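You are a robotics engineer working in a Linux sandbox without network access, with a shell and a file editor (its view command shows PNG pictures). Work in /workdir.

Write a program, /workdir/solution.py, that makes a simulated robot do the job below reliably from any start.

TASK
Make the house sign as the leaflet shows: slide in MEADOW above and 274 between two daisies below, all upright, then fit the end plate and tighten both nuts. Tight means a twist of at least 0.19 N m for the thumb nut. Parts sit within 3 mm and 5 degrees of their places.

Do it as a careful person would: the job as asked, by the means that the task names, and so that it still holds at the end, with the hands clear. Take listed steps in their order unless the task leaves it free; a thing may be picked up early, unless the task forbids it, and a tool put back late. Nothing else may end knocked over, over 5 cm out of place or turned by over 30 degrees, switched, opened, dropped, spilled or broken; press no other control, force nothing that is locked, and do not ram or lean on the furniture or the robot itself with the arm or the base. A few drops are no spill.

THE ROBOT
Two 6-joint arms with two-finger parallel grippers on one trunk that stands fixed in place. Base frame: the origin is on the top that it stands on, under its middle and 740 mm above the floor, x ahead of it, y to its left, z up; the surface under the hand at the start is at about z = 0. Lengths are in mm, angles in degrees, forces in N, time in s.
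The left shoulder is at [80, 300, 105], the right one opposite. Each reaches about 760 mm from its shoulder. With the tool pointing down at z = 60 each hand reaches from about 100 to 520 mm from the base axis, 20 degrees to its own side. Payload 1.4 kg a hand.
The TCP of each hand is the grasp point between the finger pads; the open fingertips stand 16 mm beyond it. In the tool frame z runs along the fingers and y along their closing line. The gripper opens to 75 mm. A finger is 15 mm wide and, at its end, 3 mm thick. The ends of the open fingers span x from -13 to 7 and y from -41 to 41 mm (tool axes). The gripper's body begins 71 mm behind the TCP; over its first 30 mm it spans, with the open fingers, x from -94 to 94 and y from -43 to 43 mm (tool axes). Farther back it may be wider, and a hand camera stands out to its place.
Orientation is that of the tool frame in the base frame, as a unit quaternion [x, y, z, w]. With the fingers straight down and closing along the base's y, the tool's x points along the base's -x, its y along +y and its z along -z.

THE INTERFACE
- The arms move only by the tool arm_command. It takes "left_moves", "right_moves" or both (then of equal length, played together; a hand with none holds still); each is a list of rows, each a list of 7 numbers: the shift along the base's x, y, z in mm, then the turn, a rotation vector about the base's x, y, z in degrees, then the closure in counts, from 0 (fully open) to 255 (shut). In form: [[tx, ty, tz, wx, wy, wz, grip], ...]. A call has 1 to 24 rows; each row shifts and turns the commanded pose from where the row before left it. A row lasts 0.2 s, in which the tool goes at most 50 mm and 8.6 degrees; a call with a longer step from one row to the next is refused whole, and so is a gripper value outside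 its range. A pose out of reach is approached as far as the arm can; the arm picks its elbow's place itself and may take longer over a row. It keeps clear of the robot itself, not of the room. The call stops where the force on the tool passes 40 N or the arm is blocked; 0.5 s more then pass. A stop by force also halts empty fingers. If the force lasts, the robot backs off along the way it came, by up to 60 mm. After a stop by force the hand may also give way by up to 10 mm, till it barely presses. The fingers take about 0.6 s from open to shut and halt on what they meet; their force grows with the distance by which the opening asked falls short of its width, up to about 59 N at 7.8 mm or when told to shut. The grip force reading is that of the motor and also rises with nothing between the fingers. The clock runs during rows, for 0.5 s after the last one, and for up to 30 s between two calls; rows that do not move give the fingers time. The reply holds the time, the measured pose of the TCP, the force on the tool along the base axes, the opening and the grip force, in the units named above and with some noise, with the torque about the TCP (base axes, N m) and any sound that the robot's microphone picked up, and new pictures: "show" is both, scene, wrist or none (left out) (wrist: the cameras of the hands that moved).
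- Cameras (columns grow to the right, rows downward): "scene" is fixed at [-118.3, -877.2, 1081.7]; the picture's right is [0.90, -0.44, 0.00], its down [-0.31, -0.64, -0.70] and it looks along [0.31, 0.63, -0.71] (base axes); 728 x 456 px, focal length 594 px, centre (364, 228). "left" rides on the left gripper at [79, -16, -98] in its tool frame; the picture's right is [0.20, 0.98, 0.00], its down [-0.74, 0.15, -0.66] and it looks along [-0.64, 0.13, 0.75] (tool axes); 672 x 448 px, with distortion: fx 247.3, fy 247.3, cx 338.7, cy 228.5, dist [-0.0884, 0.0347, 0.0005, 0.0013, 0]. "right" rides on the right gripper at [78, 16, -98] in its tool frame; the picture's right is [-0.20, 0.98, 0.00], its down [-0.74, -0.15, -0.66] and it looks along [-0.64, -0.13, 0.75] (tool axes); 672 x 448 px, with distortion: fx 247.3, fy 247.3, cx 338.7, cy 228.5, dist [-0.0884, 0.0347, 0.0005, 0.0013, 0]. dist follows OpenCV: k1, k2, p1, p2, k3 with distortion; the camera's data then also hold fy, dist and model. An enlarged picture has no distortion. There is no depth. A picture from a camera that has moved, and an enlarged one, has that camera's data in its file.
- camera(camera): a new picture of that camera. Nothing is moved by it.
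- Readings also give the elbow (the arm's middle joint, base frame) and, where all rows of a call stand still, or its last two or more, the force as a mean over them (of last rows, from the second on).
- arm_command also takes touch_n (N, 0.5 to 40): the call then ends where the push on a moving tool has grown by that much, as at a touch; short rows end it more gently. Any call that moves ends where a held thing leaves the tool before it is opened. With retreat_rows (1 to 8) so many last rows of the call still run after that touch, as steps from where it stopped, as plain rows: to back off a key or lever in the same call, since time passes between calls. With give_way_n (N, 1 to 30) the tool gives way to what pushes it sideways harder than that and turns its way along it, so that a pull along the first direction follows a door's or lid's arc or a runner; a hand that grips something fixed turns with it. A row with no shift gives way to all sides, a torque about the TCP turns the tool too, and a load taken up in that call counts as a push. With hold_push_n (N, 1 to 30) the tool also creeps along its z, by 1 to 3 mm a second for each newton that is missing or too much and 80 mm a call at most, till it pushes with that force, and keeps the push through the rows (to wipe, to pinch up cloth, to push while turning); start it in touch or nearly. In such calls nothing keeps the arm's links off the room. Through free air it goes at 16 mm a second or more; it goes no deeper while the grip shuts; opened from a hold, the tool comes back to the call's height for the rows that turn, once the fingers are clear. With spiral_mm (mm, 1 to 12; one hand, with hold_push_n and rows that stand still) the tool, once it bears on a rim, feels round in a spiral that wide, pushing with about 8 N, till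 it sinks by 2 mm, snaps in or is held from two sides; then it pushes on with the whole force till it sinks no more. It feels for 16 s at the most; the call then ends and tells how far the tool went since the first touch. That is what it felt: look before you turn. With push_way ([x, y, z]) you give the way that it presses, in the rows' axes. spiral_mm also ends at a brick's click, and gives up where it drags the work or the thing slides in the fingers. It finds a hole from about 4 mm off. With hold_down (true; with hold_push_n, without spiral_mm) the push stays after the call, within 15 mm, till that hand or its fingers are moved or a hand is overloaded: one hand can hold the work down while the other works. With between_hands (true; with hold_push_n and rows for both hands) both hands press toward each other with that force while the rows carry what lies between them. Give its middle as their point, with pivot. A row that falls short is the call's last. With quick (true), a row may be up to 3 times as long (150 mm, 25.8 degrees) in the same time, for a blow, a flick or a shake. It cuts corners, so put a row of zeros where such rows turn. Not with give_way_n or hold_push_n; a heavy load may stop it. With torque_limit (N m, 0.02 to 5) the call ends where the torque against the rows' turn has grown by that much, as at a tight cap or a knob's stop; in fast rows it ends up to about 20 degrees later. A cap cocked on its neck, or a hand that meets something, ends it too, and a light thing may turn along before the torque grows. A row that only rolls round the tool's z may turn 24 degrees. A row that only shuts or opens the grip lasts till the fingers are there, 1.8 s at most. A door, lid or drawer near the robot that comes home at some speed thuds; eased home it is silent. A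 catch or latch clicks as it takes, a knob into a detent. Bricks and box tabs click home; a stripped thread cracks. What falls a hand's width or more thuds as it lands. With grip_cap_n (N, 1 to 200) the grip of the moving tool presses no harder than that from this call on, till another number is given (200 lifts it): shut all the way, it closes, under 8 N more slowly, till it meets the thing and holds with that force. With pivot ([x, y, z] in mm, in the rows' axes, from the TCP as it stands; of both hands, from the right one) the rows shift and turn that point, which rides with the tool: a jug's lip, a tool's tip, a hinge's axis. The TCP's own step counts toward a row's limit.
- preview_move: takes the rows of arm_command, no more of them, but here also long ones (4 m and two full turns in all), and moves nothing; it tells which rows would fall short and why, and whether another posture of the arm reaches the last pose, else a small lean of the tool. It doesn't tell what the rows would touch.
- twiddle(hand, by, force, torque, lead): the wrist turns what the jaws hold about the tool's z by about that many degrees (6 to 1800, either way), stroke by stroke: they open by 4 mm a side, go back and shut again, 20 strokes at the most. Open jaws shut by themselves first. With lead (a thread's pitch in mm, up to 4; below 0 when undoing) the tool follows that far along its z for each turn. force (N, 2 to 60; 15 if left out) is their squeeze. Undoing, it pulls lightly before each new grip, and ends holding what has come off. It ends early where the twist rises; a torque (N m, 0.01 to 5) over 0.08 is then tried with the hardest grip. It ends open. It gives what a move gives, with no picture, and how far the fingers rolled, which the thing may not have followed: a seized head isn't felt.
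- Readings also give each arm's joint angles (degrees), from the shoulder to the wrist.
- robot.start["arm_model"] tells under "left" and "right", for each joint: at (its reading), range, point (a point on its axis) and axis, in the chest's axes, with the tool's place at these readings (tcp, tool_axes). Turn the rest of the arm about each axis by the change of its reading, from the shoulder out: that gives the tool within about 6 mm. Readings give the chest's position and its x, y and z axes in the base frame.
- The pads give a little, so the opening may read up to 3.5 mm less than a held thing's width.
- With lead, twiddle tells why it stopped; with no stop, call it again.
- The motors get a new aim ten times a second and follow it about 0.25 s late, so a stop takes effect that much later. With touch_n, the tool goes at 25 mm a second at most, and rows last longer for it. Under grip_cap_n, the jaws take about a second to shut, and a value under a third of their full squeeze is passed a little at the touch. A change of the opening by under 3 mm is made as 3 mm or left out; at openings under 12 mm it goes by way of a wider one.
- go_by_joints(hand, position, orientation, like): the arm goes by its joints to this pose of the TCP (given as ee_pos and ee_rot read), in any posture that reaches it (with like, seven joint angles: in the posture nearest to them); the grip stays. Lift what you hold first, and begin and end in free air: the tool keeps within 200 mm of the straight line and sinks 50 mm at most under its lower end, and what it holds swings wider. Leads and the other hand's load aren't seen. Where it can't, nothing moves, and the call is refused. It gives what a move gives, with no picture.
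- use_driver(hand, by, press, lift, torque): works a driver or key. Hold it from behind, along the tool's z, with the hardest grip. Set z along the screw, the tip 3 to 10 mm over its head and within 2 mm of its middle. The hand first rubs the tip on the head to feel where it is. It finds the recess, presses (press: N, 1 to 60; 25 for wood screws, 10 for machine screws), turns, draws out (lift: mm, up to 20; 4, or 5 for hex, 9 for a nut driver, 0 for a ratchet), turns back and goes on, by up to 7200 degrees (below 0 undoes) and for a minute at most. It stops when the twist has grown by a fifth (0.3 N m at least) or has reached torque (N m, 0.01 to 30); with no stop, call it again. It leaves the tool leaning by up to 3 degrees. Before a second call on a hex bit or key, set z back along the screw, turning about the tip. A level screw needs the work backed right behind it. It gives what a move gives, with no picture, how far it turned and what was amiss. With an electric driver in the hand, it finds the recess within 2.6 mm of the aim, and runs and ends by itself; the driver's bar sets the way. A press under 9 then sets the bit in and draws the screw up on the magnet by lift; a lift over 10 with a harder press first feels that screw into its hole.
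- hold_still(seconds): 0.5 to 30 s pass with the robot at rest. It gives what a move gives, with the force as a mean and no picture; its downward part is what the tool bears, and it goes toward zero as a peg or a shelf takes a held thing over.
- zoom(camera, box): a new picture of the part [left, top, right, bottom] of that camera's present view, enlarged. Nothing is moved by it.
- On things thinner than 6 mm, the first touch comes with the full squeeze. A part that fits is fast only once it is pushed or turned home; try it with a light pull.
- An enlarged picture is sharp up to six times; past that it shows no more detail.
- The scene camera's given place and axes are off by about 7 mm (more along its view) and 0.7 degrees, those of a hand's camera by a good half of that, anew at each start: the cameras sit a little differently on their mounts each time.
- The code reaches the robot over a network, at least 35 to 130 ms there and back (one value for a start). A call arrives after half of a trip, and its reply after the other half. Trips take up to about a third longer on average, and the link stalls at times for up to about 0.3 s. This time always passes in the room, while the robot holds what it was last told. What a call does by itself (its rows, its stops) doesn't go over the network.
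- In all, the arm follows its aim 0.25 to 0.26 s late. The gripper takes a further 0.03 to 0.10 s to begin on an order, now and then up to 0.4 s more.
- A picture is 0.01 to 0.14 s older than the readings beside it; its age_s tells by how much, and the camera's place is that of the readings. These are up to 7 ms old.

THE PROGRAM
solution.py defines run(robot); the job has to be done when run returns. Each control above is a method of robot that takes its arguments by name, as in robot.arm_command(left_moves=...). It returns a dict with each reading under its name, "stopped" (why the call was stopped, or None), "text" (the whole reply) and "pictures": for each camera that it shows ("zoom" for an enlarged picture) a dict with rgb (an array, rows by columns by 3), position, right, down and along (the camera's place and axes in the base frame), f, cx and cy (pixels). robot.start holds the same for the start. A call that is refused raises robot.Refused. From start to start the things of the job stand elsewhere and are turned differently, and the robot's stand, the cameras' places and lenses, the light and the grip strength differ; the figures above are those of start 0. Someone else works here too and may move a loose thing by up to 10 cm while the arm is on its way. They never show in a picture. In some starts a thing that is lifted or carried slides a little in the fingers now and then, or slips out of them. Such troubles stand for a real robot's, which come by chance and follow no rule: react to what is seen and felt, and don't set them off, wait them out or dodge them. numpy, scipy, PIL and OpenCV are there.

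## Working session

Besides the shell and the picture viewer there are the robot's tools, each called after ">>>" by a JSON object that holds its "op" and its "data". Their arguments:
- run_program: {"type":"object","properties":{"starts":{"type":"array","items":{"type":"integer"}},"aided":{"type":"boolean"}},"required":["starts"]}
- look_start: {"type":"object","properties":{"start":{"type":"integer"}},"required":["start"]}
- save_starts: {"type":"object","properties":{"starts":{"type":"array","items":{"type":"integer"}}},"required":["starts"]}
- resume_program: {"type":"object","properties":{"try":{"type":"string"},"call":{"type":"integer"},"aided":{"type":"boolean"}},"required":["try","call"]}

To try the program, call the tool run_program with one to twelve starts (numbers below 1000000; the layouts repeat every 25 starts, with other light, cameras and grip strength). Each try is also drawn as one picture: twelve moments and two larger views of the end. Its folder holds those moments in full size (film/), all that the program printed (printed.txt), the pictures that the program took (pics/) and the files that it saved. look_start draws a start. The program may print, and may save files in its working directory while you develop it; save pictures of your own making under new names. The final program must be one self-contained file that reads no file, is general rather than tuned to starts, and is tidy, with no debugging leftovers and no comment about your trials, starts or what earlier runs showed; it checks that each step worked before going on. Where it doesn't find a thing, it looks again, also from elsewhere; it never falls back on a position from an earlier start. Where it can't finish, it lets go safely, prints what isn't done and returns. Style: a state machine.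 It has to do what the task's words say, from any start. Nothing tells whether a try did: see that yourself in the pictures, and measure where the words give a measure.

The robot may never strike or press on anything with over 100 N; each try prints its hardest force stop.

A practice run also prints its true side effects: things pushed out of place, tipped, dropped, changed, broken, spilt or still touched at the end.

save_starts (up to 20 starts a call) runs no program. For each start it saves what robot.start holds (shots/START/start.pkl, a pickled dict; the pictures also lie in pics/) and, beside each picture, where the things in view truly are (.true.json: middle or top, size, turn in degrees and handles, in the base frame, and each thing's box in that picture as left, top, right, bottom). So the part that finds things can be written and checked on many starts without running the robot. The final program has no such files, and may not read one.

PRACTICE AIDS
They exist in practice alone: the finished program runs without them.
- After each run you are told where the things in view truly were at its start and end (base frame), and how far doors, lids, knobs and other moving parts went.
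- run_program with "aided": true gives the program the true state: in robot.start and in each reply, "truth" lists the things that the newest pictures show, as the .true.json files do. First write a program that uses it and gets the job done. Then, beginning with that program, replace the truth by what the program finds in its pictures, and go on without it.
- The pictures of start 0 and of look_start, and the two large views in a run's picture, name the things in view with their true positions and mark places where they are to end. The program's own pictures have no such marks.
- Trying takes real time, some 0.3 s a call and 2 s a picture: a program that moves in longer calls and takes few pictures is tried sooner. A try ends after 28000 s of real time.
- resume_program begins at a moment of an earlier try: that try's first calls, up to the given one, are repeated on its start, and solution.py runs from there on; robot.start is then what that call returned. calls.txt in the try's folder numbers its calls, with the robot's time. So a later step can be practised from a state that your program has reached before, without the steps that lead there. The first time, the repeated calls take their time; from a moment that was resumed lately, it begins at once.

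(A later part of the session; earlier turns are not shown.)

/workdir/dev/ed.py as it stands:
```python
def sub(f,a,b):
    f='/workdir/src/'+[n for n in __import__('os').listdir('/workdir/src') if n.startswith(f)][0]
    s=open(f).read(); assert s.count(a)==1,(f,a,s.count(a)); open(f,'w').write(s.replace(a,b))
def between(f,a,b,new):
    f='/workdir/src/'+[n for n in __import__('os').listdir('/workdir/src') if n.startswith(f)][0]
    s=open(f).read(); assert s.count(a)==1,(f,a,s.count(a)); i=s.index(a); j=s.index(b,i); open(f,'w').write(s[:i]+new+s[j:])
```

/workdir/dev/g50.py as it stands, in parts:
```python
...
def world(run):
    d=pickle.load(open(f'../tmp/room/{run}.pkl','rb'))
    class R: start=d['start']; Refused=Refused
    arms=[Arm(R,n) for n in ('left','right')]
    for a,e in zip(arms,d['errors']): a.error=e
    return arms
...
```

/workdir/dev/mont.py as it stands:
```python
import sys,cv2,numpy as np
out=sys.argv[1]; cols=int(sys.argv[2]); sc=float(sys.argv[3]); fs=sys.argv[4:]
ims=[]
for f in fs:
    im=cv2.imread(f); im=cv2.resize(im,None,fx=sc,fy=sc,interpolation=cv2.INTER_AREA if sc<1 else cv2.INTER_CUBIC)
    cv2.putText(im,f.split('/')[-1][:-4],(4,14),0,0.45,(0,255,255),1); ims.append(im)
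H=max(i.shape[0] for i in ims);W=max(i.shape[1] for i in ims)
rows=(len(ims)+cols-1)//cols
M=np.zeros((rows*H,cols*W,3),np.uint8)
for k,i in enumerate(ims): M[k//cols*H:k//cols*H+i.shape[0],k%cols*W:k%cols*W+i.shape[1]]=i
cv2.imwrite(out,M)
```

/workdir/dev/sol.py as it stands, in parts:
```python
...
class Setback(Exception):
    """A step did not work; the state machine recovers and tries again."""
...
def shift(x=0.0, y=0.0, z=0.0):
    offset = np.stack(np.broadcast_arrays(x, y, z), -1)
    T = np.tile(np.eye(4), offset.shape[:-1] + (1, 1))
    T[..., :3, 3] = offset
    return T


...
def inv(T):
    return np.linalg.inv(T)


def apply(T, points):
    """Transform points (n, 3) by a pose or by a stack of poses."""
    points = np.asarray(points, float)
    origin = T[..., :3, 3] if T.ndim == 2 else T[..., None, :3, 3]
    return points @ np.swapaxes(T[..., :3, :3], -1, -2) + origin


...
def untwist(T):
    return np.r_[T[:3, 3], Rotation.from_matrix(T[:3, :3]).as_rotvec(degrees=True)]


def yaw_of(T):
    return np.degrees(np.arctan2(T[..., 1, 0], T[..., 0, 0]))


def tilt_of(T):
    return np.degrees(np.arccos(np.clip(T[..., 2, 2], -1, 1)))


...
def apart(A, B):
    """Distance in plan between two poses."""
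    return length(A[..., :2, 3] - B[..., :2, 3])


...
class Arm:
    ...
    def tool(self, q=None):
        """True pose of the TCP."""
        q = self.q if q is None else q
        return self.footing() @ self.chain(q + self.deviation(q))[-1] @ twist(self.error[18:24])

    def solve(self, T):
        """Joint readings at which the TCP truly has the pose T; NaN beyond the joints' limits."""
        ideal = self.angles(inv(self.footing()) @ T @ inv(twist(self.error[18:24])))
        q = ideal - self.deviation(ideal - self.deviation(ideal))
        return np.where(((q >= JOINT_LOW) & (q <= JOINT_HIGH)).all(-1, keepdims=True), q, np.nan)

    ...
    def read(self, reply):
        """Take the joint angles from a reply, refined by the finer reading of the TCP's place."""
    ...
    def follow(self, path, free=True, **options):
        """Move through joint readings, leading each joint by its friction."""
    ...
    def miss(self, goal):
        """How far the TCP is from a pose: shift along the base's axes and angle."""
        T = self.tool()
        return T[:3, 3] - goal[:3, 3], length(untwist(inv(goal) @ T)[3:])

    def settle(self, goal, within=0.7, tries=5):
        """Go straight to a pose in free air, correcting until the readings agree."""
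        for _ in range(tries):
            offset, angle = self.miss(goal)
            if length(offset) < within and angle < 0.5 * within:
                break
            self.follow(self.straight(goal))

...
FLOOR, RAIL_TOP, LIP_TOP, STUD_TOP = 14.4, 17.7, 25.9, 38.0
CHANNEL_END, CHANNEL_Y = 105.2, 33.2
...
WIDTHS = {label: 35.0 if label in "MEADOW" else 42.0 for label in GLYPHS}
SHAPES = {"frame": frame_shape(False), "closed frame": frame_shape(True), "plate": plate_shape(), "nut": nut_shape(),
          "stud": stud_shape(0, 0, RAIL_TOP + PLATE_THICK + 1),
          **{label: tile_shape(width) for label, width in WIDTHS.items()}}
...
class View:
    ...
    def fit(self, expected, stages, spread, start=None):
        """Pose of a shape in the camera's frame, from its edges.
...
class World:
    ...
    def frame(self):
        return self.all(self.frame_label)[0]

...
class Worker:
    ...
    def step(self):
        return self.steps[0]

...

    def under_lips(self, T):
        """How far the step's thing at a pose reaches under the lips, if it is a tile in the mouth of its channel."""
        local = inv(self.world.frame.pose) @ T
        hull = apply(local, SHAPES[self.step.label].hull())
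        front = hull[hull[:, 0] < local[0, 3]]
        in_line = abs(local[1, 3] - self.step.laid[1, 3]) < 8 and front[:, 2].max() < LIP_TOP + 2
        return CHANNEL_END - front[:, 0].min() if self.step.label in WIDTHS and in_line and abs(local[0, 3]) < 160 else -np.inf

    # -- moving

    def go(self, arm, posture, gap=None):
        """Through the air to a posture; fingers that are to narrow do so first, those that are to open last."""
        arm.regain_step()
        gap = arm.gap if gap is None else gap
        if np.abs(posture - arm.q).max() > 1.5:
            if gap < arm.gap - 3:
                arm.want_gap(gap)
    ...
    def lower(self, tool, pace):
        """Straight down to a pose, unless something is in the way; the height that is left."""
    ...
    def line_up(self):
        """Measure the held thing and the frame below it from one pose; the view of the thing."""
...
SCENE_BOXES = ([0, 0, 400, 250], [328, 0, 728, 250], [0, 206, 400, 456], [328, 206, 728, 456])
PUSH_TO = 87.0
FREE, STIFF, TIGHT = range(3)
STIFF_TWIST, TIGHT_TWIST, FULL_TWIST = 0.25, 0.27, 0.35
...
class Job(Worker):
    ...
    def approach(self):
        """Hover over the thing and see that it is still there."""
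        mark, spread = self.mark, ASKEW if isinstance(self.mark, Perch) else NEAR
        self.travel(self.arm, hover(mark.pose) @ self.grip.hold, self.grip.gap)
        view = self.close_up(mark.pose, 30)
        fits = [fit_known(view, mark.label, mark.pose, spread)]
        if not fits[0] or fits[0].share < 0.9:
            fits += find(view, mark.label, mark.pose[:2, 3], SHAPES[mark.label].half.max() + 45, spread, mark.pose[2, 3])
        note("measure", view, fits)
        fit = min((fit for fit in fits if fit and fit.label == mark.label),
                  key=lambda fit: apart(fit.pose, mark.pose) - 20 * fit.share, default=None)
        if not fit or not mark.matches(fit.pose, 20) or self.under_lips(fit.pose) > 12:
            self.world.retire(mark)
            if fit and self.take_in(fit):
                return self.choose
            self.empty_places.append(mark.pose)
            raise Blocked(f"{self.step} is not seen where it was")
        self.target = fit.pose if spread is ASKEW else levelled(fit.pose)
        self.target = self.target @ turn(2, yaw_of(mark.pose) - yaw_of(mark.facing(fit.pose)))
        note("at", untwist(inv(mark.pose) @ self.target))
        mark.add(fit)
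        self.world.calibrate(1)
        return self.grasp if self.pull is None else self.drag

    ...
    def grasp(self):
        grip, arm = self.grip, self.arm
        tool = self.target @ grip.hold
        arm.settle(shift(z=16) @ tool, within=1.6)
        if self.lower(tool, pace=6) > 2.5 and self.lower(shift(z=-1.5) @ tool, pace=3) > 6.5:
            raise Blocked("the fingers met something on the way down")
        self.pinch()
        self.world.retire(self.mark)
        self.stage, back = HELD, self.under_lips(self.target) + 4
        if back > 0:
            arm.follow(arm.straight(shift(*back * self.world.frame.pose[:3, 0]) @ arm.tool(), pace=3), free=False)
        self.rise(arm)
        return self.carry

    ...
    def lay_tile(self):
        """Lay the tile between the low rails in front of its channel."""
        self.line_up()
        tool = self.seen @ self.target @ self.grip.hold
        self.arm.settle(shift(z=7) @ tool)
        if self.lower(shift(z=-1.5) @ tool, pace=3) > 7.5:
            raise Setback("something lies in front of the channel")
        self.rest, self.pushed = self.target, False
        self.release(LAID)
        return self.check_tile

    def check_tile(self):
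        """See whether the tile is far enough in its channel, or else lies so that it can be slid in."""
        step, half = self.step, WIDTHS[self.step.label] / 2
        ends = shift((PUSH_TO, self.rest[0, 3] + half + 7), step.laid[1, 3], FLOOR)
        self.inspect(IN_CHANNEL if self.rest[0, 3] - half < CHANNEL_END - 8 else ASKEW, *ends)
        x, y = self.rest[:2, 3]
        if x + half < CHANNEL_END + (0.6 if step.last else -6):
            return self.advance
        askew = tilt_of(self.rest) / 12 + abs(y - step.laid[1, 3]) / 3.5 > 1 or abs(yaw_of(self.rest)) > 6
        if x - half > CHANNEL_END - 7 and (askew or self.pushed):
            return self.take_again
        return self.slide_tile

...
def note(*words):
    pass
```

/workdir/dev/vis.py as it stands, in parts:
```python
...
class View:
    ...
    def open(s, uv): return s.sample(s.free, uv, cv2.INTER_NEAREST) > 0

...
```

>>> {"op": "run_program", "data": {"starts": [9,13,14,15,16]}}

```text
start 9: the program ran to its end; ended at 1516 s after 1014 calls; force stops 0; side effects: none; picture: runs/032_start9/film.png
truly, at the start (base frame, mm): slate sign frame middle [332.0, 210.0, 19.0], turned -92.0 degrees; letter m tile middle [392.0, -94.0, 4.0], turned 135.0 degrees; letter e tile middle [166.0, 263.0, 4.0], turned 173.0 degrees; letter a tile middle [318.0, 439.0, 4.0], turned 103.0 degrees; letter d tile middle [80.0, 73.0, 4.0], turned -170.0 degrees; letter o tile middle [226.0, 456.0, 4.0], turned -20.0 degrees; letter w tile middle [180.0, 137.0, 4.0], turned 132.0 degrees; daisy tile middle [649.0, 521.0, 4.0], turned 27.0 degrees; number two tile middle [117.0, -25.0, 4.0], turned -132.0 degrees; number seven tile middle [468.0, 464.0, 4.0], turned -119.0 degrees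; number four tile middle [490.0, -67.0, 4.0], turned 70.0 degrees; daisy tile middle [249.0, -197.0, 4.0], turned -9.0 degrees; end plate middle [482.0, 227.0, 10.0], turned -3.0 degrees; thumb nut middle [393.0, 423.0, 7.0], turned -126.0 degrees; thumb nut middle [403.0, -4.0, 7.0], turned -131.0 degrees; sun picture tile middle [368.0, -367.0, 5.0], turned 2.0 degrees
truly, at the end (base frame, mm): slate sign frame middle [333.0, 210.0, 19.0], turned -92.0 degrees; letter m tile middle [369.0, 297.0, 18.0], turned -92.0 degrees; letter e tile middle [368.0, 263.0, 18.0], turned -92.0 degrees; letter a tile middle [366.0, 228.0, 18.0], turned -92.0 degrees; letter d tile middle [365.0, 193.0, 18.0], turned -92.0 degrees; letter o tile middle [364.0, 158.0, 18.0], turned -92.0 degrees; letter w tile middle [363.0, 123.0, 18.0], turned -92.0 degrees; daisy tile middle [297.0, 129.0, 18.0], turned -92.0 degrees; number two tile middle [301.0, 254.0, 18.0], turned -92.0 degrees; number seven tile middle [299.0, 212.0, 18.0], turned -92.0 degrees; number four tile middle [298.0, 171.0, 18.0], turned -92.0 degrees; daisy tile middle [302.0, 296.0, 18.0], turned -92.0 degrees; end plate middle [329.0, 79.0, 28.0], turned 88.0 degrees; thumb nut middle [262.0, 81.0, 32.0], turned -150.0 degrees; thumb nut middle [396.0, 77.0, 32.0], turned 63.0 degrees; sun picture tile middle [368.0, -367.0, 5.0], turned 2.0 degrees
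The sign is assembled and both nuts are tight.

start 13: the program ran to its end; ended at 484 s after 329 calls; force stops 0; side effects: none; picture: runs/032_start13/film.png
truly, at the start (base frame, mm): slate sign frame middle [332.0, 214.0, 19.0], turned -92.0 degrees; letter m tile middle [175.0, 168.0, 4.0], turned -69.0 degrees; letter e tile middle [292.0, 493.0, 4.0], turned -100.0 degrees; letter a tile middle [375.0, 447.0, 4.0], turned -46.0 degrees; letter d tile middle [366.0, -36.0, 4.0], turned -131.0 degrees; letter o tile middle [184.0, 264.0, 4.0], turned 52.0 degrees; letter w tile middle [159.0, 89.0, 4.0], turned -112.0 degrees; daisy tile middle [192.0, 376.0, 4.0], turned 76.0 degrees; number two tile middle [492.0, -11.0, 4.0], turned 30.0 degrees; number seven tile middle [476.0, 470.0, 4.0], turned 163.0 degrees; number four tile middle [446.0, -142.0, 4.0], turned -107.0 degrees; daisy tile middle [342.0, -177.0, 4.0], turned -46.0 degrees; end plate middle [470.0, 233.0, 10.0], turned -9.0 degrees; thumb nut middle [478.0, 347.0, 7.0], turned -93.0 degrees; thumb nut middle [501.0, 102.0, 7.0], turned -158.0 degrees; sun picture tile middle [368.0, -367.0, 5.0], turned 2.0 degrees
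truly, at the end (base frame, mm): slate sign frame middle [332.0, 214.0, 19.0], turned -92.0 degrees; letter m tile middle [368.0, 301.0, 18.0], turned -92.0 degrees; letter e tile middle [367.0, 267.0, 18.0], turned -92.0 degrees; letter a tile middle [366.0, 232.0, 18.0], turned -92.0 degrees; letter d tile middle [365.0, 197.0, 18.0], turned -92.0 degrees; letter o tile middle [364.0, 162.0, 18.0], turned -92.0 degrees; letter w tile middle [362.0, 128.0, 18.0], turned -92.0 degrees; daisy tile middle [192.0, 376.0, 4.0], turned 76.0 degrees; number two tile middle [492.0, -11.0, 4.0], turned 30.0 degrees; number seven tile middle [476.0, 470.0, 4.0], turned 163.0 degrees; number four tile middle [446.0, -142.0, 4.0], turned -107.0 degrees; daisy tile middle [291.0, 95.0, 20.0], turned -73.0 degrees; end plate middle [470.0, 233.0, 10.0], turned -9.0 degrees; thumb nut middle [478.0, 347.0, 7.0], turned -93.0 degrees; thumb nut middle [501.0, 102.0, 7.0], turned -158.0 degrees; pennant picture tile middle [274.0, -555.0, 5.0], turned -94.0 degrees
Stopped, since a step keeps failing. Not in place: the daisy tile, the 2 tile, the 7 tile, the 4 tile, the daisy tile, the end plate, a thumb nut, a thumb nut

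start 14: the program ran to its end; ended at 1136 s after 753 calls; force stops 0; side effects: none; picture: runs/032_start14/film.png
truly, at the start (base frame, mm): slate sign frame middle [341.0, 202.0, 19.0], turned -90.0 degrees; letter m tile middle [508.0, -109.0, 4.0], turned -144.0 degrees; letter e tile middle [603.0, 579.0, 4.0], turned 44.0 degrees; letter a tile middle [473.0, 489.0, 4.0], turned 168.0 degrees; letter d tile middle [393.0, -48.0, 4.0], turned 159.0 degrees; letter o tile middle [147.0, 260.0, 4.0], turned 179.0 degrees; letter w tile middle [67.0, 138.0, 4.0], turned -147.0 degrees; daisy tile middle [197.0, 397.0, 4.0], turned 175.0 degrees; number two tile middle [193.0, -44.0, 4.0], turned 66.0 degrees; number four tile middle [177.0, -172.0, 4.0], turned -138.0 degrees; daisy tile middle [413.0, -141.0, 4.0], turned -8.0 degrees; end plate middle [507.0, 179.0, 10.0], turned 0.0 degrees; thumb nut middle [491.0, 376.0, 7.0], turned 35.0 degrees; thumb nut middle [500.0, 45.0, 7.0], turned -84.0 degrees; sun picture tile middle [368.0, -367.0, 5.0], turned 2.0 degrees; cloud picture tile middle [462.0, -367.0, 5.0], turned -177.0 degrees
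truly, at the end (base frame, mm): slate sign frame middle [342.0, 201.0, 19.0], turned -90.0 degrees; letter m tile middle [375.0, 289.0, 18.0], turned -90.0 degrees; letter e tile middle [374.0, 255.0, 18.0], turned -90.0 degrees; letter a tile middle [374.0, 220.0, 18.0], turned -90.0 degrees; letter d tile middle [374.0, 185.0, 18.0], turned -90.0 degrees; letter o tile middle [375.0, 150.0, 18.0], turned -90.0 degrees; letter w tile middle [375.0, 115.0, 18.0], turned -90.0 degrees; daisy tile middle [308.0, 119.0, 18.0], turned -90.0 degrees; number two tile middle [308.0, 244.0, 18.0], turned -90.0 degrees; number seven tile middle [308.0, 203.0, 18.0], turned -90.0 degrees; number four tile middle [308.0, 161.0, 18.0], turned -90.0 degrees; daisy tile middle [309.0, 286.0, 18.0], turned -90.0 degrees; end plate middle [341.0, 70.0, 28.0], turned 90.0 degrees; thumb nut middle [408.0, 70.0, 32.0], turned -24.0 degrees; thumb nut middle [274.0, 71.0, 32.0], turned -2.0 degrees; pennant picture tile middle [274.0, -555.0, 5.0], turned -94.0 degrees
The sign is assembled and both nuts are tight.

start 15: the program ran to its end; ended at 1129 s after 754 calls; force stops 0; side effects: none; picture: runs/032_start15/film.png
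truly, at the start (base frame, mm): slate sign frame middle [341.0, 32.0, 19.0], turned -89.0 degrees; letter m tile middle [397.0, -327.0, 4.0], turned 95.0 degrees; letter e tile middle [124.0, 42.0, 4.0], turned 37.0 degrees; letter a tile middle [480.0, 255.0, 4.0], turned -48.0 degrees; letter d tile middle [347.0, -184.0, 4.0], turned 88.0 degrees; letter o tile middle [504.0, 384.0, 4.0], turned -137.0 degrees; letter w tile middle [167.0, -210.0, 4.0], turned 4.0 degrees; daisy tile middle [214.0, 383.0, 4.0], turned -79.0 degrees; number two tile middle [208.0, -88.0, 4.0], turned 5.0 degrees; number seven tile middle [642.0, 318.0, 4.0], turned -75.0 degrees; number four tile middle [581.0, -359.0, 4.0], turned 118.0 degrees; daisy tile middle [318.0, -247.0, 4.0], turned -111.0 degrees; end plate middle [495.0, -6.0, 10.0], turned 0.0 degrees; thumb nut middle [480.0, 154.0, 7.0], turned 29.0 degrees; thumb nut middle [456.0, -142.0, 7.0], turned -96.0 degrees; number five tile middle [369.0, 330.0, 4.0], turned -94.0 degrees
truly, at the end (base frame, mm): slate sign frame middle [341.0, 32.0, 19.0], turned -88.0 degrees; letter m tile middle [372.0, 121.0, 18.0], turned -89.0 degrees; letter e tile middle [374.0, 87.0, 18.0], turned -89.0 degrees; letter a tile middle [374.0, 52.0, 18.0], turned -89.0 degrees; letter d tile middle [375.0, 17.0, 18.0], turned -89.0 degrees; letter o tile middle [376.0, -18.0, 18.0], turned -89.0 degrees; letter w tile middle [376.0, -53.0, 18.0], turned -89.0 degrees; daisy tile middle [311.0, -51.0, 18.0], turned -89.0 degrees; number two tile middle [308.0, 74.0, 18.0], turned -89.0 degrees; number seven tile middle [308.0, 33.0, 18.0], turned -89.0 degrees; number four tile middle [310.0, -9.0, 18.0], turned -89.0 degrees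; daisy tile middle [307.0, 116.0, 18.0], turned -88.0 degrees; end plate middle [345.0, -98.0, 28.0], turned -88.0 degrees; thumb nut middle [278.0, -100.0, 32.0], turned -19.0 degrees; thumb nut middle [412.0, -97.0, 32.0], turned -35.0 degrees; sail picture tile middle [274.0, -567.0, 5.0], turned -85.0 degrees
The sign is assembled and both nuts are tight.

start 16: the program ran to its end; ended at 1186 s after 778 calls; force stops 0; side effects: none; picture: runs/032_start16/film.png
truly, at the start (base frame, mm): slate sign frame middle [344.0, 139.0, 19.0], turned -91.0 degrees; letter m tile middle [444.0, -74.0, 4.0], turned -140.0 degrees; letter e tile middle [153.0, 165.0, 4.0], turned -131.0 degrees; letter a tile middle [217.0, 379.0, 4.0], turned 59.0 degrees; letter d tile middle [170.0, 53.0, 4.0], turned 33.0 degrees; letter o tile middle [466.0, 432.0, 4.0], turned -170.0 degrees; letter w tile middle [232.0, -131.0, 4.0], turned 169.0 degrees; daisy tile middle [271.0, 548.0, 4.0], turned -87.0 degrees; number two tile middle [497.0, -259.0, 4.0], turned 116.0 degrees; number seven tile middle [380.0, 349.0, 4.0], turned -2.0 degrees; number four tile middle [219.0, -254.0, 4.0], turned -42.0 degrees; daisy tile middle [146.0, -65.0, 4.0], turned -124.0 degrees; end plate middle [478.0, 198.0, 10.0], turned 0.0 degrees; thumb nut middle [467.0, 328.0, 7.0], turned 47.0 degrees; thumb nut middle [498.0, 2.0, 7.0], turned 123.0 degrees; sun picture tile middle [368.0, -417.0, 5.0], turned 2.0 degrees
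truly, at the end (base frame, mm): slate sign frame middle [344.0, 139.0, 19.0], turned -91.0 degrees; letter m tile middle [378.0, 226.0, 18.0], turned -90.0 degrees; letter e tile middle [378.0, 192.0, 18.0], turned -90.0 degrees; letter a tile middle [377.0, 157.0, 18.0], turned -90.0 degrees; letter d tile middle [377.0, 122.0, 18.0], turned -90.0 degrees; letter o tile middle [377.0, 87.0, 18.0], turned -90.0 degrees; letter w tile middle [376.0, 52.0, 18.0], turned -90.0 degrees; daisy tile middle [311.0, 57.0, 18.0], turned -91.0 degrees; number two tile middle [312.0, 182.0, 18.0], turned -91.0 degrees; number seven tile middle [312.0, 140.0, 18.0], turned -91.0 degrees; number four tile middle [311.0, 99.0, 18.0], turned -91.0 degrees; daisy tile middle [312.0, 224.0, 18.0], turned -91.0 degrees; end plate middle [342.0, 8.0, 28.0], turned -91.0 degrees; thumb nut middle [410.0, 7.0, 32.0], turned 153.0 degrees; thumb nut middle [276.0, 9.0, 32.0], turned 81.0 degrees; goldfish picture tile middle [274.0, -511.0, 5.0], turned 177.0 degrees
The sign is assembled and both nuts are tight.
```

```bash
cd /workdir; grep -n "" runs/032_start13/log.txt | sed -n '/choose daisy/,$p' | cut -c1-160 | head -90; for s in 9 14 15 16; do echo == $s; grep -n "SETBACK\|overview\|^drag" runs/032_start$s/log.txt | cut -c1-160; done
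```

```text
185:-- choose daisy #275 517s
186:grip right 42.00 15 0.40 [ 346.8 -180.     0. ]
187:-- approach daisy #275 519s
188:measure v045 1.00/142
189:at [-1.3  0.6  0.4  0.   0.   0.2]
190:-- grasp daisy #278 527s
191:lowered [-0.1 -0.5  0.4] 0.21 [0.2, -0.2, 1.1]
192:gap 40.60 42.00
193:-- carry daisy #285 531s
194:to True [130.9 -33.2  14.4] 0.00
195:-- lay_tile daisy #286 533s
196:hold v046 1.00/94 [-0.3  0.4 -0.5  0.   0.2  0.1]
197:frame v047 0.95/388 [-0.5 -2.8 -0.  -0.3 -0.2  0. ]
198:lowered [ 0.2 -0.3  2.6] 0.24 [1.4, 1.0, 2.1]
199:-- check_tile daisy #296 543s
200:frame v048 0.97/339 [ 0.5  0.9 -0.1 -0.2  0.1 -0.1]
201:inspect v049 0.98/130 [130.9 -34.8  13.8  -5.2  -0.4  -0.4] right 15
202:-- slide_tile daisy #299 546s
203:lowered [0.1 0.2 1.6] 0.29 [0.1, -0.7, 0.1]
204:push 151.95 [ 0.8 -0.3  1.1] [-0.9, -1.4, -0.2] 0
205:push 138.96 [4.1 0.7 0.6] [-1.6, -4.9, -0.7] 0.60
206:push 125.97 [11.   3.4  0.6] [1.5, -3.5, 0.3] 0.66
207:push 112.98 [22.5  3.5  0.3] [-0.5, -7.0, 0.0] 0.72
208:-- check_tile daisy #310 555s
209:frame v050 0.93/326 [ 0.6 -0.4 -0.6 -0.1  0.1  0.1]
210:inspect v051 0.98/139 [120.5 -34.6  13.9  -4.5  -0.5  18. ] right 15
211:-- take_again daisy #313 559s
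212:-- choose daisy #313 559s
213:grip left 42.00 0 0.08 [297.6  94.   13.4]
214:-- approach daisy #313 561s
215:measure v052 1.00/142
216:-- choose daisy #317 568s
217:grip left 42.00 0 0.08 [295.4  94.4  15.6]
218:-- approach daisy #317 569s
219:measure v053 1.00/142
220:-- choose daisy #318 571s
221:grip left 42.00 0 0.08 [295.4  94.4  15.6]
222:-- approach daisy #318 572s
223:measure v054 1.00/142
224:-- choose daisy #319 574s
225:grip left 42.00 0 0.08 [295.4  94.4  15.7]
226:-- approach daisy #319 576s
227:measure v055 0.99/141
228:-- choose daisy #320 577s
229:grip left 42.00 0 0.08 [295.4  94.4  15.7]
230:-- approach daisy #320 578s
231:measure v056 0.99/141
232:-- choose daisy #321 580s
233:grip left 42.00 0 0.08 [295.5  94.4  15.7]
234:-- approach daisy #321 582s
235:measure v057 0.99/141
236:-- choose daisy #322 583s
237:grip left 42.00 0 0.08 [295.5  94.5  15.7]
238:-- approach daisy #322 585s
239:measure v058 0.99/141
240:-- choose daisy #323 587s
241:grip left 42.00 0 0.08 [295.5  94.5  15.8]
242:-- approach daisy #323 588s
243:measure v059 0.99/141
244:-- choose daisy #324 590s
245:grip left 42.00 0 0.08 [295.5  94.5  15.9]
246:-- approach daisy #324 591s
247:measure v060 0.99/141
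248:-- choose daisy #325 593s
249:grip left 42.00 0 0.08 [295.5  94.5  15.9]
250:-- approach daisy #325 595s
251:measure v061 0.99/141
252:-- choose daisy #326 596s
253:grip left 42.00 0 0.08 [295.6  94.5  15.9]
254:-- approach daisy #326 598s
255:measure v062 1.00/142
256:-- choose daisy #327 600s
257:grip left 42.00 0 0.08 [295.6  94.6  16. ]
258:-- give_up daisy #327 603s
259:-- finish daisy #327 603s
== 9
49:drag left 0.68 472.90 20.00 120.00
55:dragged [-12.5  17.    3. ] 5.95 [-1.2, 4.0, 4.1]
251:-- overview 2 #365 609s
252:overview [339.4 210.3   0. ]
422:SETBACK the left arm stopped: stopped in row 5 (left hand): the held thing left the tool; the commanded pose is now the measured one
480:-- overview nut #714 1044s
481:overview [338.6 209.7   0. ]
== 14
12:SETBACK the fingers met something on the way down
149:SETBACK the D tile is not seen where it was
184:drag left 0.68 464.29 20.00 120.00
190:dragged [-11.8  18.8   2.4] 6.20 [-1.1, 3.9, 3.4]
== 15
81:SETBACK the fingers missed the A tile
87:SETBACK the A tile is not seen where it was
158:SETBACK the D tile does not sit well in the hand
== 16
43:SETBACK a pose is beyond the left arm's reach
390:SETBACK the end plate does not sit well in the hand
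467:SETBACK a pose is beyond the right arm's reach
```

```bash
cd /workdir/dev; D=../runs/032_start13/dbg; python mont.py ../tmp/m.png 3 0.7 $D/v046* $D/v047* $D/v049* $D/v050* $D/v051* $D/v052*; cat g52.py
```

```text
import glob,re,numpy as np
np.set_printoptions(precision=1,suppress=True,linewidth=160)
def vec(l): return np.array(re.findall(r'\[([^\]]*)\]',l)[0].replace(',',' ').split(),float)
rows=[]
for f in sorted(glob.glob('../runs/02[2-9]*/log.txt')+glob.glob('../runs/03*/log.txt')):
    L=open(f).read().split('\n')
    for i,l in enumerate(L):
        if l.startswith('-- lay_tile') and len(L)>i+12 and L[i+4].startswith('-- check_tile') and 'None' not in L[i+6] and L[i+6].startswith('inspect'):
            h,lo,ins=vec(L[i+1]),vec(L[i+3]),vec(L[i+6])
            j=i+7; nxt=L[j].split()[1]; k=next((k for k in range(j+1,min(j+25,len(L))) if L[k].startswith('--') and 'check_tile' not in L[k]),None)
            rows.append((f.split('/')[2],l.split()[2],L[i+1].split()[1:3],h,lo,abs(ins[1])-33.2,ins,nxt,k and L[k].split()[1]))
print(len(rows))
for r in rows:
    if abs(r[3][1:3]).max()>1.5 or abs(r[5])>1.0 or abs(r[6][3])>1.7 or r[8]!='advance': print(r[0],r[1],*r[2],r[3][:4],'low',r[4][1:],'ins',r[6][1:],r[7],r[8])
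A=np.array([np.r_[r[3][:4],r[5],r[6][2:]] for r in rows]); print(np.median(A,0).round(2).tolist(),A.std(0).round(2).tolist())
```

View /workdir/tmp/m.png

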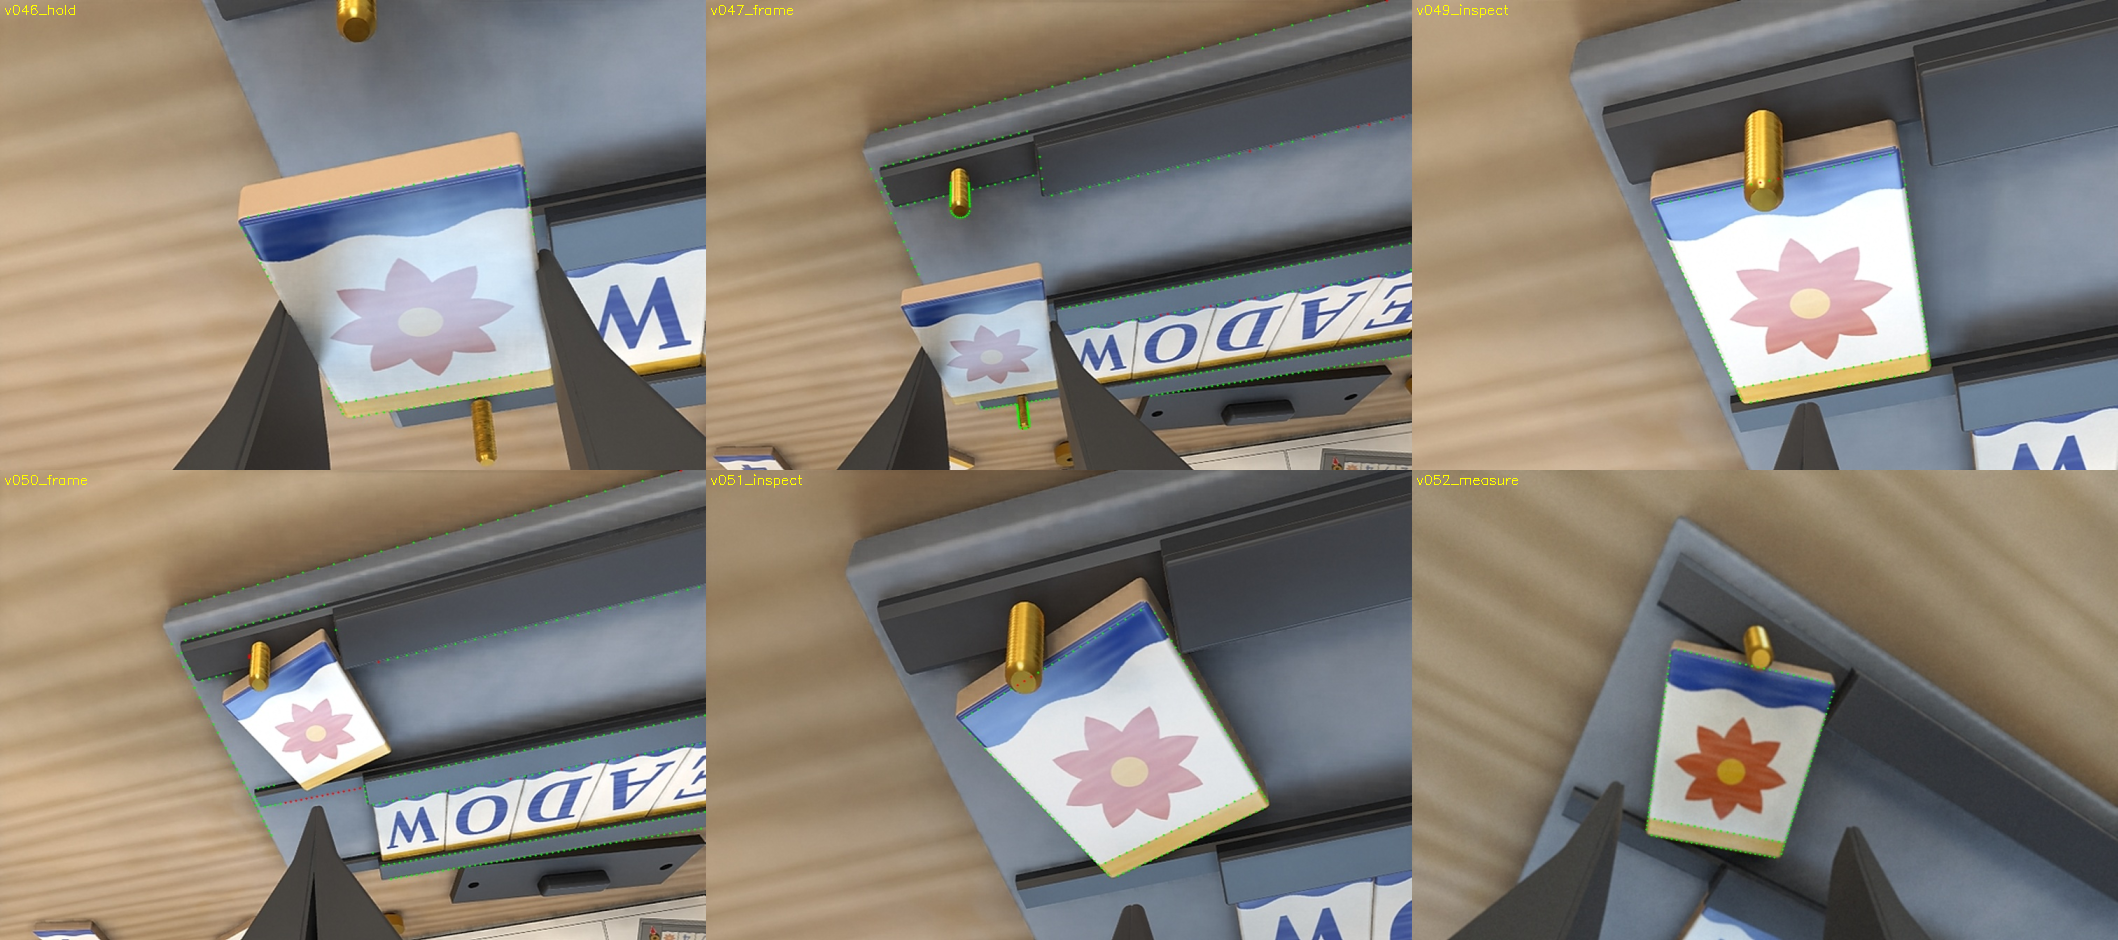

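```bash
cd /workdir/dev; cat > g53.py <<'E'
import glob,re,sys,numpy as np
np.set_printoptions(precision=1,suppress=True,linewidth=160)
def vec(l): return np.array(re.findall(r'\[([^\]]*)\]',l)[0].replace(',',' ').split(),float)
rows=[]
for f in sorted(glob.glob('../runs/%s/log.txt'%sys.argv[1])):
    L=open(f).read().split('\n')
    for i,l in enumerate(L):
        if not l.startswith('-- lay_tile'): continue
        j=next((k for k in range(i+1,len(L)) if L[k].startswith('--')),None)
        if not j or not L[j].startswith('-- check_tile') or not L[j+2].startswith('inspect') or 'None' in L[j+2]: continue
        lo=[vec(x) for x in L[i:j] if x.startswith('lowered')][-1]; ins=vec(L[j+2]); fr=[vec(x) for x in L[i:j] if x.startswith('frame')][0]
        nxt=L[j+3].split()[1]; k=next((k for k in range(j+4,min(j+28,len(L))) if L[k].startswith('--') and 'check_tile' not in L[k]),None)
        dy=ins[1]-np.sign(ins[1])*33.2
        rows.append((f.split('/')[2],l.split()[2],fr[:3],lo[2],dy,ins[2:],dy/3.5+ins[3]/12,nxt,k and L[k].split()[1]))
print(len(rows))
for r in sorted(rows,key=lambda r:-abs(r[6]))[:22]: print(r[0],r[1],r[2],'low',r[3],'dy %.1f'%r[4],r[5],'m %.2f'%r[6],r[7],r[8])
A=np.array([(r[3],r[4],r[5][1],r[6]) for r in rows]); print(np.percentile(A,[2,25,50,75,98],0).round(2).tolist())
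print([r[:2]+r[6:] for r in rows if r[8]!='advance'])
E
python g53.py '03[12]*'
```

```text
105
032_start15 O [ 1.5  1.1 -0.8] low 2.4 dy -5.1 [14.2 -3.7  0.3 -0.3] m -1.77 take_again choose
031_start36 A [-0.3 -1.1  1.1] low 1.5 dy -3.5 [14.8 -3.4 -0.1 -0.1] m -1.28 take_again choose
032_start16 A [-0.5 -1.1  0.9] low 2.4 dy -2.5 [14.7 -4.4  0.3 -0.1] m -1.08 take_again choose
031_start8 7 [ 0.9 -1.5  0.4] low 3.7 dy -2.5 [14.4 -4.2 -0.1 -0.5] m -1.06 take_again choose
032_start13 daisy [-0.5 -2.8 -0. ] low 2.6 dy -1.6 [13.8 -5.2 -0.4 -0.4] m -0.89 slide_tile take_again
032_start15 7 [0.8 1.9 0.1] low 1.7 dy 1.9 [11.9  0.8 -2.6  0.1] m 0.61 slide_tile advance
032_start14 daisy [-0.3 -1.3  0.7] low 2.6 dy 2.4 [12.2 -1.  -0.1 -0.7] m 0.60 slide_tile advance
032_start14 O [-0.8  0.7 -1. ] low 0.9 dy 1.5 [12.3  1.5 -0.  -0.1] m 0.55 slide_tile advance
032_start15 2 [1.1 0.  0.6] low 1.0 dy 1.6 [12.3  0.4  0.4 -0.5] m 0.49 slide_tile advance
032_start16 E [1.1 1.2 1.4] low -0.3 dy 1.7 [12.  -0.1  0.1  0.1] m 0.48 slide_tile advance
031_start26 daisy [0.6 0.1 0.7] low -0.6 dy 1.4 [11.2  0.8  2.6 -0.4] m 0.47 slide_tile advance
031_start36 2 [-0.6  0.3  1.3] low 0.2 dy 1.8 [12.2 -0.7  0.5  0.1] m 0.46 slide_tile advance
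032_start9 2 [-1.4  0.2  0.5] low 1.0 dy 1.1 [12.5  1.5  2.8 -0.1] m 0.44 slide_tile advance
031_start9 W [-1.   0.1 -0.8] low 2.3 dy 1.5 [13.2 -0.   0.4  0.3] m 0.43 slide_tile recover
031_start10 E [ 0.6 -0.4  1.3] low -0.4 dy -1.2 [13.  -1.   0.2  0.2] m -0.43 slide_tile advance
032_start16 4 [-1.  -0.4  0.4] low 1.8 dy 1.2 [11.9  0.9  0.1  0. ] m 0.42 slide_tile advance
031_start36 W [-1.   0.6  0.7] low -0.0 dy 1.1 [12.4  1.1 -0.1  0.2] m 0.41 slide_tile advance
032_start16 D [1.1 0.9 0.4] low 0.2 dy 1.1 [12.1  1.   0.2  0.1] m 0.40 slide_tile advance
032_start16 A [-0.8 -0.6  1.4] low -0.1 dy 1.4 [12.1 -0.1  0.   0.3] m 0.39 slide_tile advance
031_start9 E [-1.   0.4 -0.4] low 1.2 dy 1.0 [13.2  1.1 -0.4 -0. ] m 0.38 slide_tile advance
032_start15 4 [-1.1  0.2  0.8] low 0.7 dy 0.9 [12.   1.4 -0.7 -0.3] m 0.37 slide_tile advance
031_start8 7 [ 0.5 -1.   0.6] low 0.7 dy 1.4 [11.7 -0.4  2.3 -0.2] m 0.37 slide_tile advance
[[-0.69, -2.5, -4.16, -1.08], [0.0, -0.1, -0.7, 0.01], [0.5, 0.5, -0.2, 0.14], [1.1, 1.0, 0.8, 0.28], [2.78, 1.79, 1.68, 0.55]]
[('031_start10', 'A', np.float64(-0.22619047619047616), 'slide_tile', 'recover'), ('031_start36', 'A', np.float64(-1.2833333333333345), 'take_again', 'choose'), ('031_start8', '7', np.float64(-1.0642857142857143), 'take_again', 'choose'), ('031_start9', 'W', np.float64(0.42857142857142855), 'slide_tile', 'recover'), ('032_start13', 'daisy', np.float64(-0.8904761904761889), 'slide_tile', 'take_again'), ('032_start14', 'M', np.float64(-0.04285714285714286), 'slide_tile', 'slide_tile'), ('032_start15', 'O', np.float64(-1.7654761904761909), 'take_again', 'choose'), ('032_start16', 'A', np.float64(-1.080952380952382), 'take_again', 'choose')]
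```

```bash
cd /workdir; cat > tmp/e6.py <<'E'
import sys; sys.path.insert(0,'/workdir/dev')
from ed import *
between('h','''    def under_lips(self''','''    # -- moving''','''    def under_lips(self, T):
        """How far the front corners of the step's thing at a pose reach under the lips; far below 0 where they can't."""
        local = inv(self.world.frame.pose) @ T
        hull = apply(local, SHAPES[self.step.label].hull())
        front = hull[hull[:, 0].argsort()[:4]]
        in_line = apart(local, shift(0, self.step.laid[1, 3])) < 160 and abs(local[1, 3] - self.step.laid[1, 3]) < 8
        return CHANNEL_END - front[:, 0] - 1000 * (self.step.label not in WIDTHS or not in_line or front[:, 2].max() > LIP_TOP + 2)

''')
sub('i','self.under_lips(fit.pose) > 12','self.under_lips(fit.pose).min() > 12')
sub('i','self.under_lips(self.target) + 4','self.under_lips(self.target).max() + 4')
between('i','''        """Lay the tile between''','''        self.rest, self.pushed =''','''        """Lay the tile in front of its channel, and work it from side to side so that it drops between the low rails."""
        arm = self.arm
        self.line_up()
        place = self.seen @ self.target
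        arm.settle(shift(z=7) @ place @ self.grip.hold)
        if self.lower(shift(z=-1.5) @ place @ self.grip.hold, pace=3) > 7.5:
            raise Setback("something lies in front of the channel")
        aside = np.sign((inv(self.seen) @ arm.tool() @ arm.mount)[1, 3] - self.target[1, 3]) * SWAY
        path = arm.solve(place @ shift(0, aside, -2) @ self.grip.hold)
        arm.follow(np.vstack([arm.q, path[~np.isnan(path[:, 0])]]), free=False)
        note("swayed", arm.miss(place @ self.grip.hold)[0] @ place[:3, :3], arm.reply[arm.name + "_wrist_force"])
''')
sub('i','''PUSH_TO = 87.0
''','''PUSH_TO, SWAY = 87.0, np.array([1.5, 3, 3, 1.5, 0, -2, -4, -4, -4, -2.5, -1, -1])
''')
sub('i','''        askew = tilt_of(self.rest) / 12 + abs(y - step.laid[1, 3]) / 3.5 > 1 or abs(yaw_of(self.rest)) > 6
''','''        on_rail = abs((y - step.laid[1, 3]) / 3.5 + untwist(self.rest)[3] / 12) > 0.75
        askew = on_rail or tilt_of(self.rest) > 8 or abs(yaw_of(self.rest)) > 6
''')
E
python tmp/e6.py; grep -n -B16 -A22 "SETBACK the fingers met" runs/032_start14/log.txt | cut -c1-150 | head -50;  grep -n -B8 -A16 "SETBACK the fingers missed" runs/032_start15/log.txt | cut -c1-150; grep -n -B6 -A12 "SETBACK a pose is beyond" runs/032_start16/log.txt | cut -c1-150
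```

```text
1--- survey M #0 0s
2-marks frame:20 2:6 5:6 7:3 D:6 4:5 daisy:4 daisy:7 W:4 A:5 M:5 O:3 E:3 plate:11 nut:12 nut:10 [50.0, -50.0]
3-rss 350
4--- choose M #70 284s
5-grip right 55.00 15 3.35 [ 513.5 -110.     0. ]
6--- approach M #70 286s
7-measure v001 None 1.00/130
8-at [ 1.6 -1.3 -9.5  0.   0.   0.2]
9--- grasp M #72 300s
10-lowered [ 0.7 -0.1  9.8] 0.41 [2.6, 0.3, 8.3]
11-lowered [ 0.5  0.1 11.3] 0.65 [1.4, -0.1, 7.4]
12:SETBACK the fingers met something on the way down
13--- recover M #79 304s
14--- choose M #81 305s
15-grip right 55.00 30 4.24 [ 513.3 -110.     0. ]
16--- approach M #81 307s
17-measure v002 1.00/130
18-at [-0.2  2.   2.   0.   0.  -0.2]
19--- grasp M #83 309s
20-lowered [0.3 1.  1. ] 0.11 [0.4, -0.2, 0.9]
21-gap 53.60 55.00
22--- carry M #87 313s
23-to False [475. -50.   0.] -90.00
24--- put_down M #88 317s
25-hold v003 1.00/85 [-0.5 -0.3 -1.  -0.2  0.3  0.2]
26-lowered [-0.8 -0.3  1.6] 0.23 [0.3, 0.2, 3.0]
27--- choose M #94 323s
28-grip right 35.00 15 0.47 [474.1 -50.3   0. ]
29--- approach M #94 323s
30-measure v004 1.00/130
31-at [ 2.4 -0.5  0.2  0.   0.  -0.2]
32--- grasp M #96 326s
33-lowered [-0.1 -0.3  0.5] 0.40 [3.3, 2.5, 1.7]
34-gap 33.50 35.00
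73--- choose A #139 363s
74-grip left 35.00 30 1.30 [484.8 253.7   0. ]
75--- approach A #139 364s
76-measure v017 1.00/130
77-at [-1.3 -1.3  1.2  0.   0.   0.1]
78--- grasp A #142 368s
79-lowered [ 2.1 -0.1  1.7] 0.49 [-0.5, 0.1, 1.6]
80-gap 0.00 35.00
81:SETBACK the fingers missed the A tile
82--- recover A #145 369s
83--- choose A #146 370s
84-grip left 35.00 30 1.30 [484.6 253.4   0. ]
85--- approach A #146 370s
86-measure v018 None
87-SETBACK the A tile is not seen where it was
88--- recover A #148 372s
89--- choose A #149 372s
90--- search A #149 372s
91-around v019 1.00/130 0.96/98 A [578.  261.6   1.1] O [507.4 383.9   2.9]
92--- choose A #152 375s
93-grip left 55.00 30 4.95 [578.  261.6   0. ]
94--- approach A #152 377s
95-measure v020 1.00/130
96-at [-3.8 -3.8 -3.4  0.   0.  -0.8]
97--- grasp A #154 379s
37-at [ 1.6  2.3 -0.1  0.   0.  -0.1]
38--- grasp E #107 345s
39-lowered [ 0.3 -0.3 -0.1] 0.19 [1.6, -1.1, 4.6]
40-gap 33.70 35.00
41--- carry E #112 350s
42-to True [127.4  33.2  14.4] 0.00
43:SETBACK a pose is beyond the left arm's reach
44--- recover E #112 350s
45--- choose E #113 351s
46--- carry E #113 351s
47-to False [175. 175.   0.] -60.00
48--- put_down E #114 356s
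49-hold v009 1.00/79 [ 0.2 -1.6 -1.3 -1.6  0.1 -0.1]
50-lowered [-0.3 -0.7  0.2] 0.26 [0.3, -0.2, 3.2]
51--- choose E #120 361s
52-grip right 35.00 15 0.39 [174.6 174.2   0. ]
53--- approach E #120 362s
54-measure v010 1.00/130
55-at [ 0.7 -1.2 -1.5  0.   0.  -0.1]
--
461-gap 22.20 24.50
462--- check_nut nut #643 954s
463-frame v103 0.95/202 [ 0.5  1.7 -0.3  0.2 -0.1 -0. ]
464-inspect v104 0.99/95 [131.1  66.9  26.1   0.1  -0.   -0. ] right 0
465--- tighten_nut nut #650 963s
466-arc 210.00 right 15.00
467:SETBACK a pose is beyond the right arm's reach
468--- recover nut #650 963s
469--- choose nut #652 964s
470--- check_nut nut #652 964s
471-frame v105 0.95/203 [ 0.2  1.4 -0.1  0.3 -0.1 -0. ]
472-inspect v106 1.00/96 [131.   66.9  25.9   0.1   0.    0. ] right 0
473--- tighten_nut nut #655 966s
474-arc 187.50 right 15.00
475-lowered [-0.1  0.1  2.8] 0.31 [1.8, 1.5, 0.9]
476-gap 23.30 24.50
477-twist 3 [0.03, -0.03, 0.33] 1.50 23.30
478-twist 6 [0.04, -0.14, 0.38] 2.30 23.30
479--- check_nut nut #664 976s
```

```bash
cd /workdir/dev; D=../runs/032_start14/dbg; python mont.py ../tmp/m.png 2 0.9 $D/v001* $D/v002* ../runs/032_start15/dbg/v0[23][0-9]_hold* ; sed -n '150,170p' ../runs/032_start15/log.txt | cut -c1-150;  sed -n '384,400p' ../runs/032_start16/log.txt | cut -c1-150; sed -n '412,450p' ../runs/032_start9/log.txt | cut -c1-150
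```

```text
at [-1.4  0.6 -1.   0.   0.  -0. ]
-- grasp D #219 453s
lowered [-0.1 -0.1  0.7] 0.13 [0.2, 0.9, 2.5]
gap 33.80 35.00
-- carry D #223 456s
to True [127.4  33.2  14.4] 0.00
-- lay_tile D #224 458s
hold v032 1.00/84 [-0.5  2.9 -4.8  1.1  0.1  0.1]
SETBACK the D tile does not sit well in the hand
-- recover D #225 459s
-- choose D #228 461s
-- carry D #228 461s
to False [ 400. -200.    0.] -60.00
-- put_down D #229 465s
hold v033 0.96/80 [ 0.  -1.5  0.9  1.9 -0.1 -0. ]
lowered [ 0.   0.4 -0.7] 0.15 [-2.1, -0.3, -0.8]
-- choose D #235 469s
grip right 35.00 0 0.02 [ 400.  -199.6    0. ]
-- approach D #235 469s
measure v034 0.98/127
at [ 1.3 -2.3 -1.1  0.   0.  -0.2]
lowered [-0.7 -0.3 -1.6] 0.18 [0.9, -1.2, 2.4]
gap 13.30 14
-- carry plate #530 777s
to True [131.    0.   17.7] 180.00
-- lay_plate plate #531 780s
hold v090 0.97/128 [-0.4 -1.5 -7.  -1.4 -0.3 -0.1]
SETBACK the end plate does not sit well in the hand
-- recover plate #532 781s
-- choose plate #534 783s
-- carry plate #534 783s
to False [ 300. -125.    0.] 30.00
-- put_down plate #535 785s
hold v091 0.98/131 [-0.1  0.   0.1 -0.1 -0.1 -0.1]
lowered [-1.5 -2.7  1. ] 0.48 [1.7, -2.0, -0.6]
-- choose plate #541 789s
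grip right 14 0 0.17 [ 298.6 -127.9    0. ]
-- approach plate #541 789s
inspect v093 0.89/121 [ 131.4    0.2   18.3    0.1    0.6 -179.8] left 0
-- advance plate #616 879s
-- choose nut #616 879s
grip left 24.50 0 1.44 [401.8 424.8   0. ]
-- approach nut #616 882s
measure v094 0.98/94
at [-0.2 -0.2 -0.4  0.   0.   0. ]
-- grasp nut #619 885s
lowered [-0.6 -1.3  0.8] 0.24 [0.2, -0.2, 0.2]
gap 23.70 24.50
SETBACK the left arm stopped: stopped in row 5 (left hand): the held thing left the tool; the commanded pose is now the measured one
-- recover nut #624 889s
-- choose nut #626 889s
grip left 24.50 0 1.56 [410.4  -5.1   0. ]
-- approach nut #626 891s
measure v095 0.96/92
at [-1.4 -1.2  0.4  0.   0.   0. ]
-- grasp nut #630 894s
lowered [ 0.3  0.7 -1.2] 0.43 [0.0, -1.1, 0.1]
gap 21.80 24.50
-- carry nut #636 897s
to True [131.   67.4  38. ] -60.00
-- set_nut nut #637 903s
hold v096 0.97/56 [-1.  -1.2  0.7 -0.2 -0.2 -0. ]
frame v097 0.97/256 [ 1.6  0.  -0.1  0.2 -0.  -0.1]
stud v098 0.89/25 [130.2  67.3  -0. ]
over [-0.1 -0.2 -0.1] 0.08
lowered [0.1 0.2 1.5] 0.14 [-1.4, 0.2, 3.4]
-- check_nut nut #647 912s
frame v099 0.96/226 [-0.2  1.2  0.2  0.2 -0.2  0.3]
inspect v100 0.96/92 [130.7  67.   31.9   0.    0.  -60. ] left 0
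-- turn_nut nut #651 915s
arc 240.00 left 0.00
lowered [-1.1 -0.1 -0.3] 0.25 [-1.4, 2.1, 0.2]
gap 23.70 24.50
stroke 232.50 [-1.5 -1.3  1. ] [0.1, 0.15, 0.03] [2.0, -2.5, 1.1] 23.70
gap 23.30 24.50
stroke 465.00 [-0.5 -0.4  0.4] [-0.05, 0.02, 0.02] [-1.1, -1.1, -0.3] 22.90
gap 21.80 24.50
```

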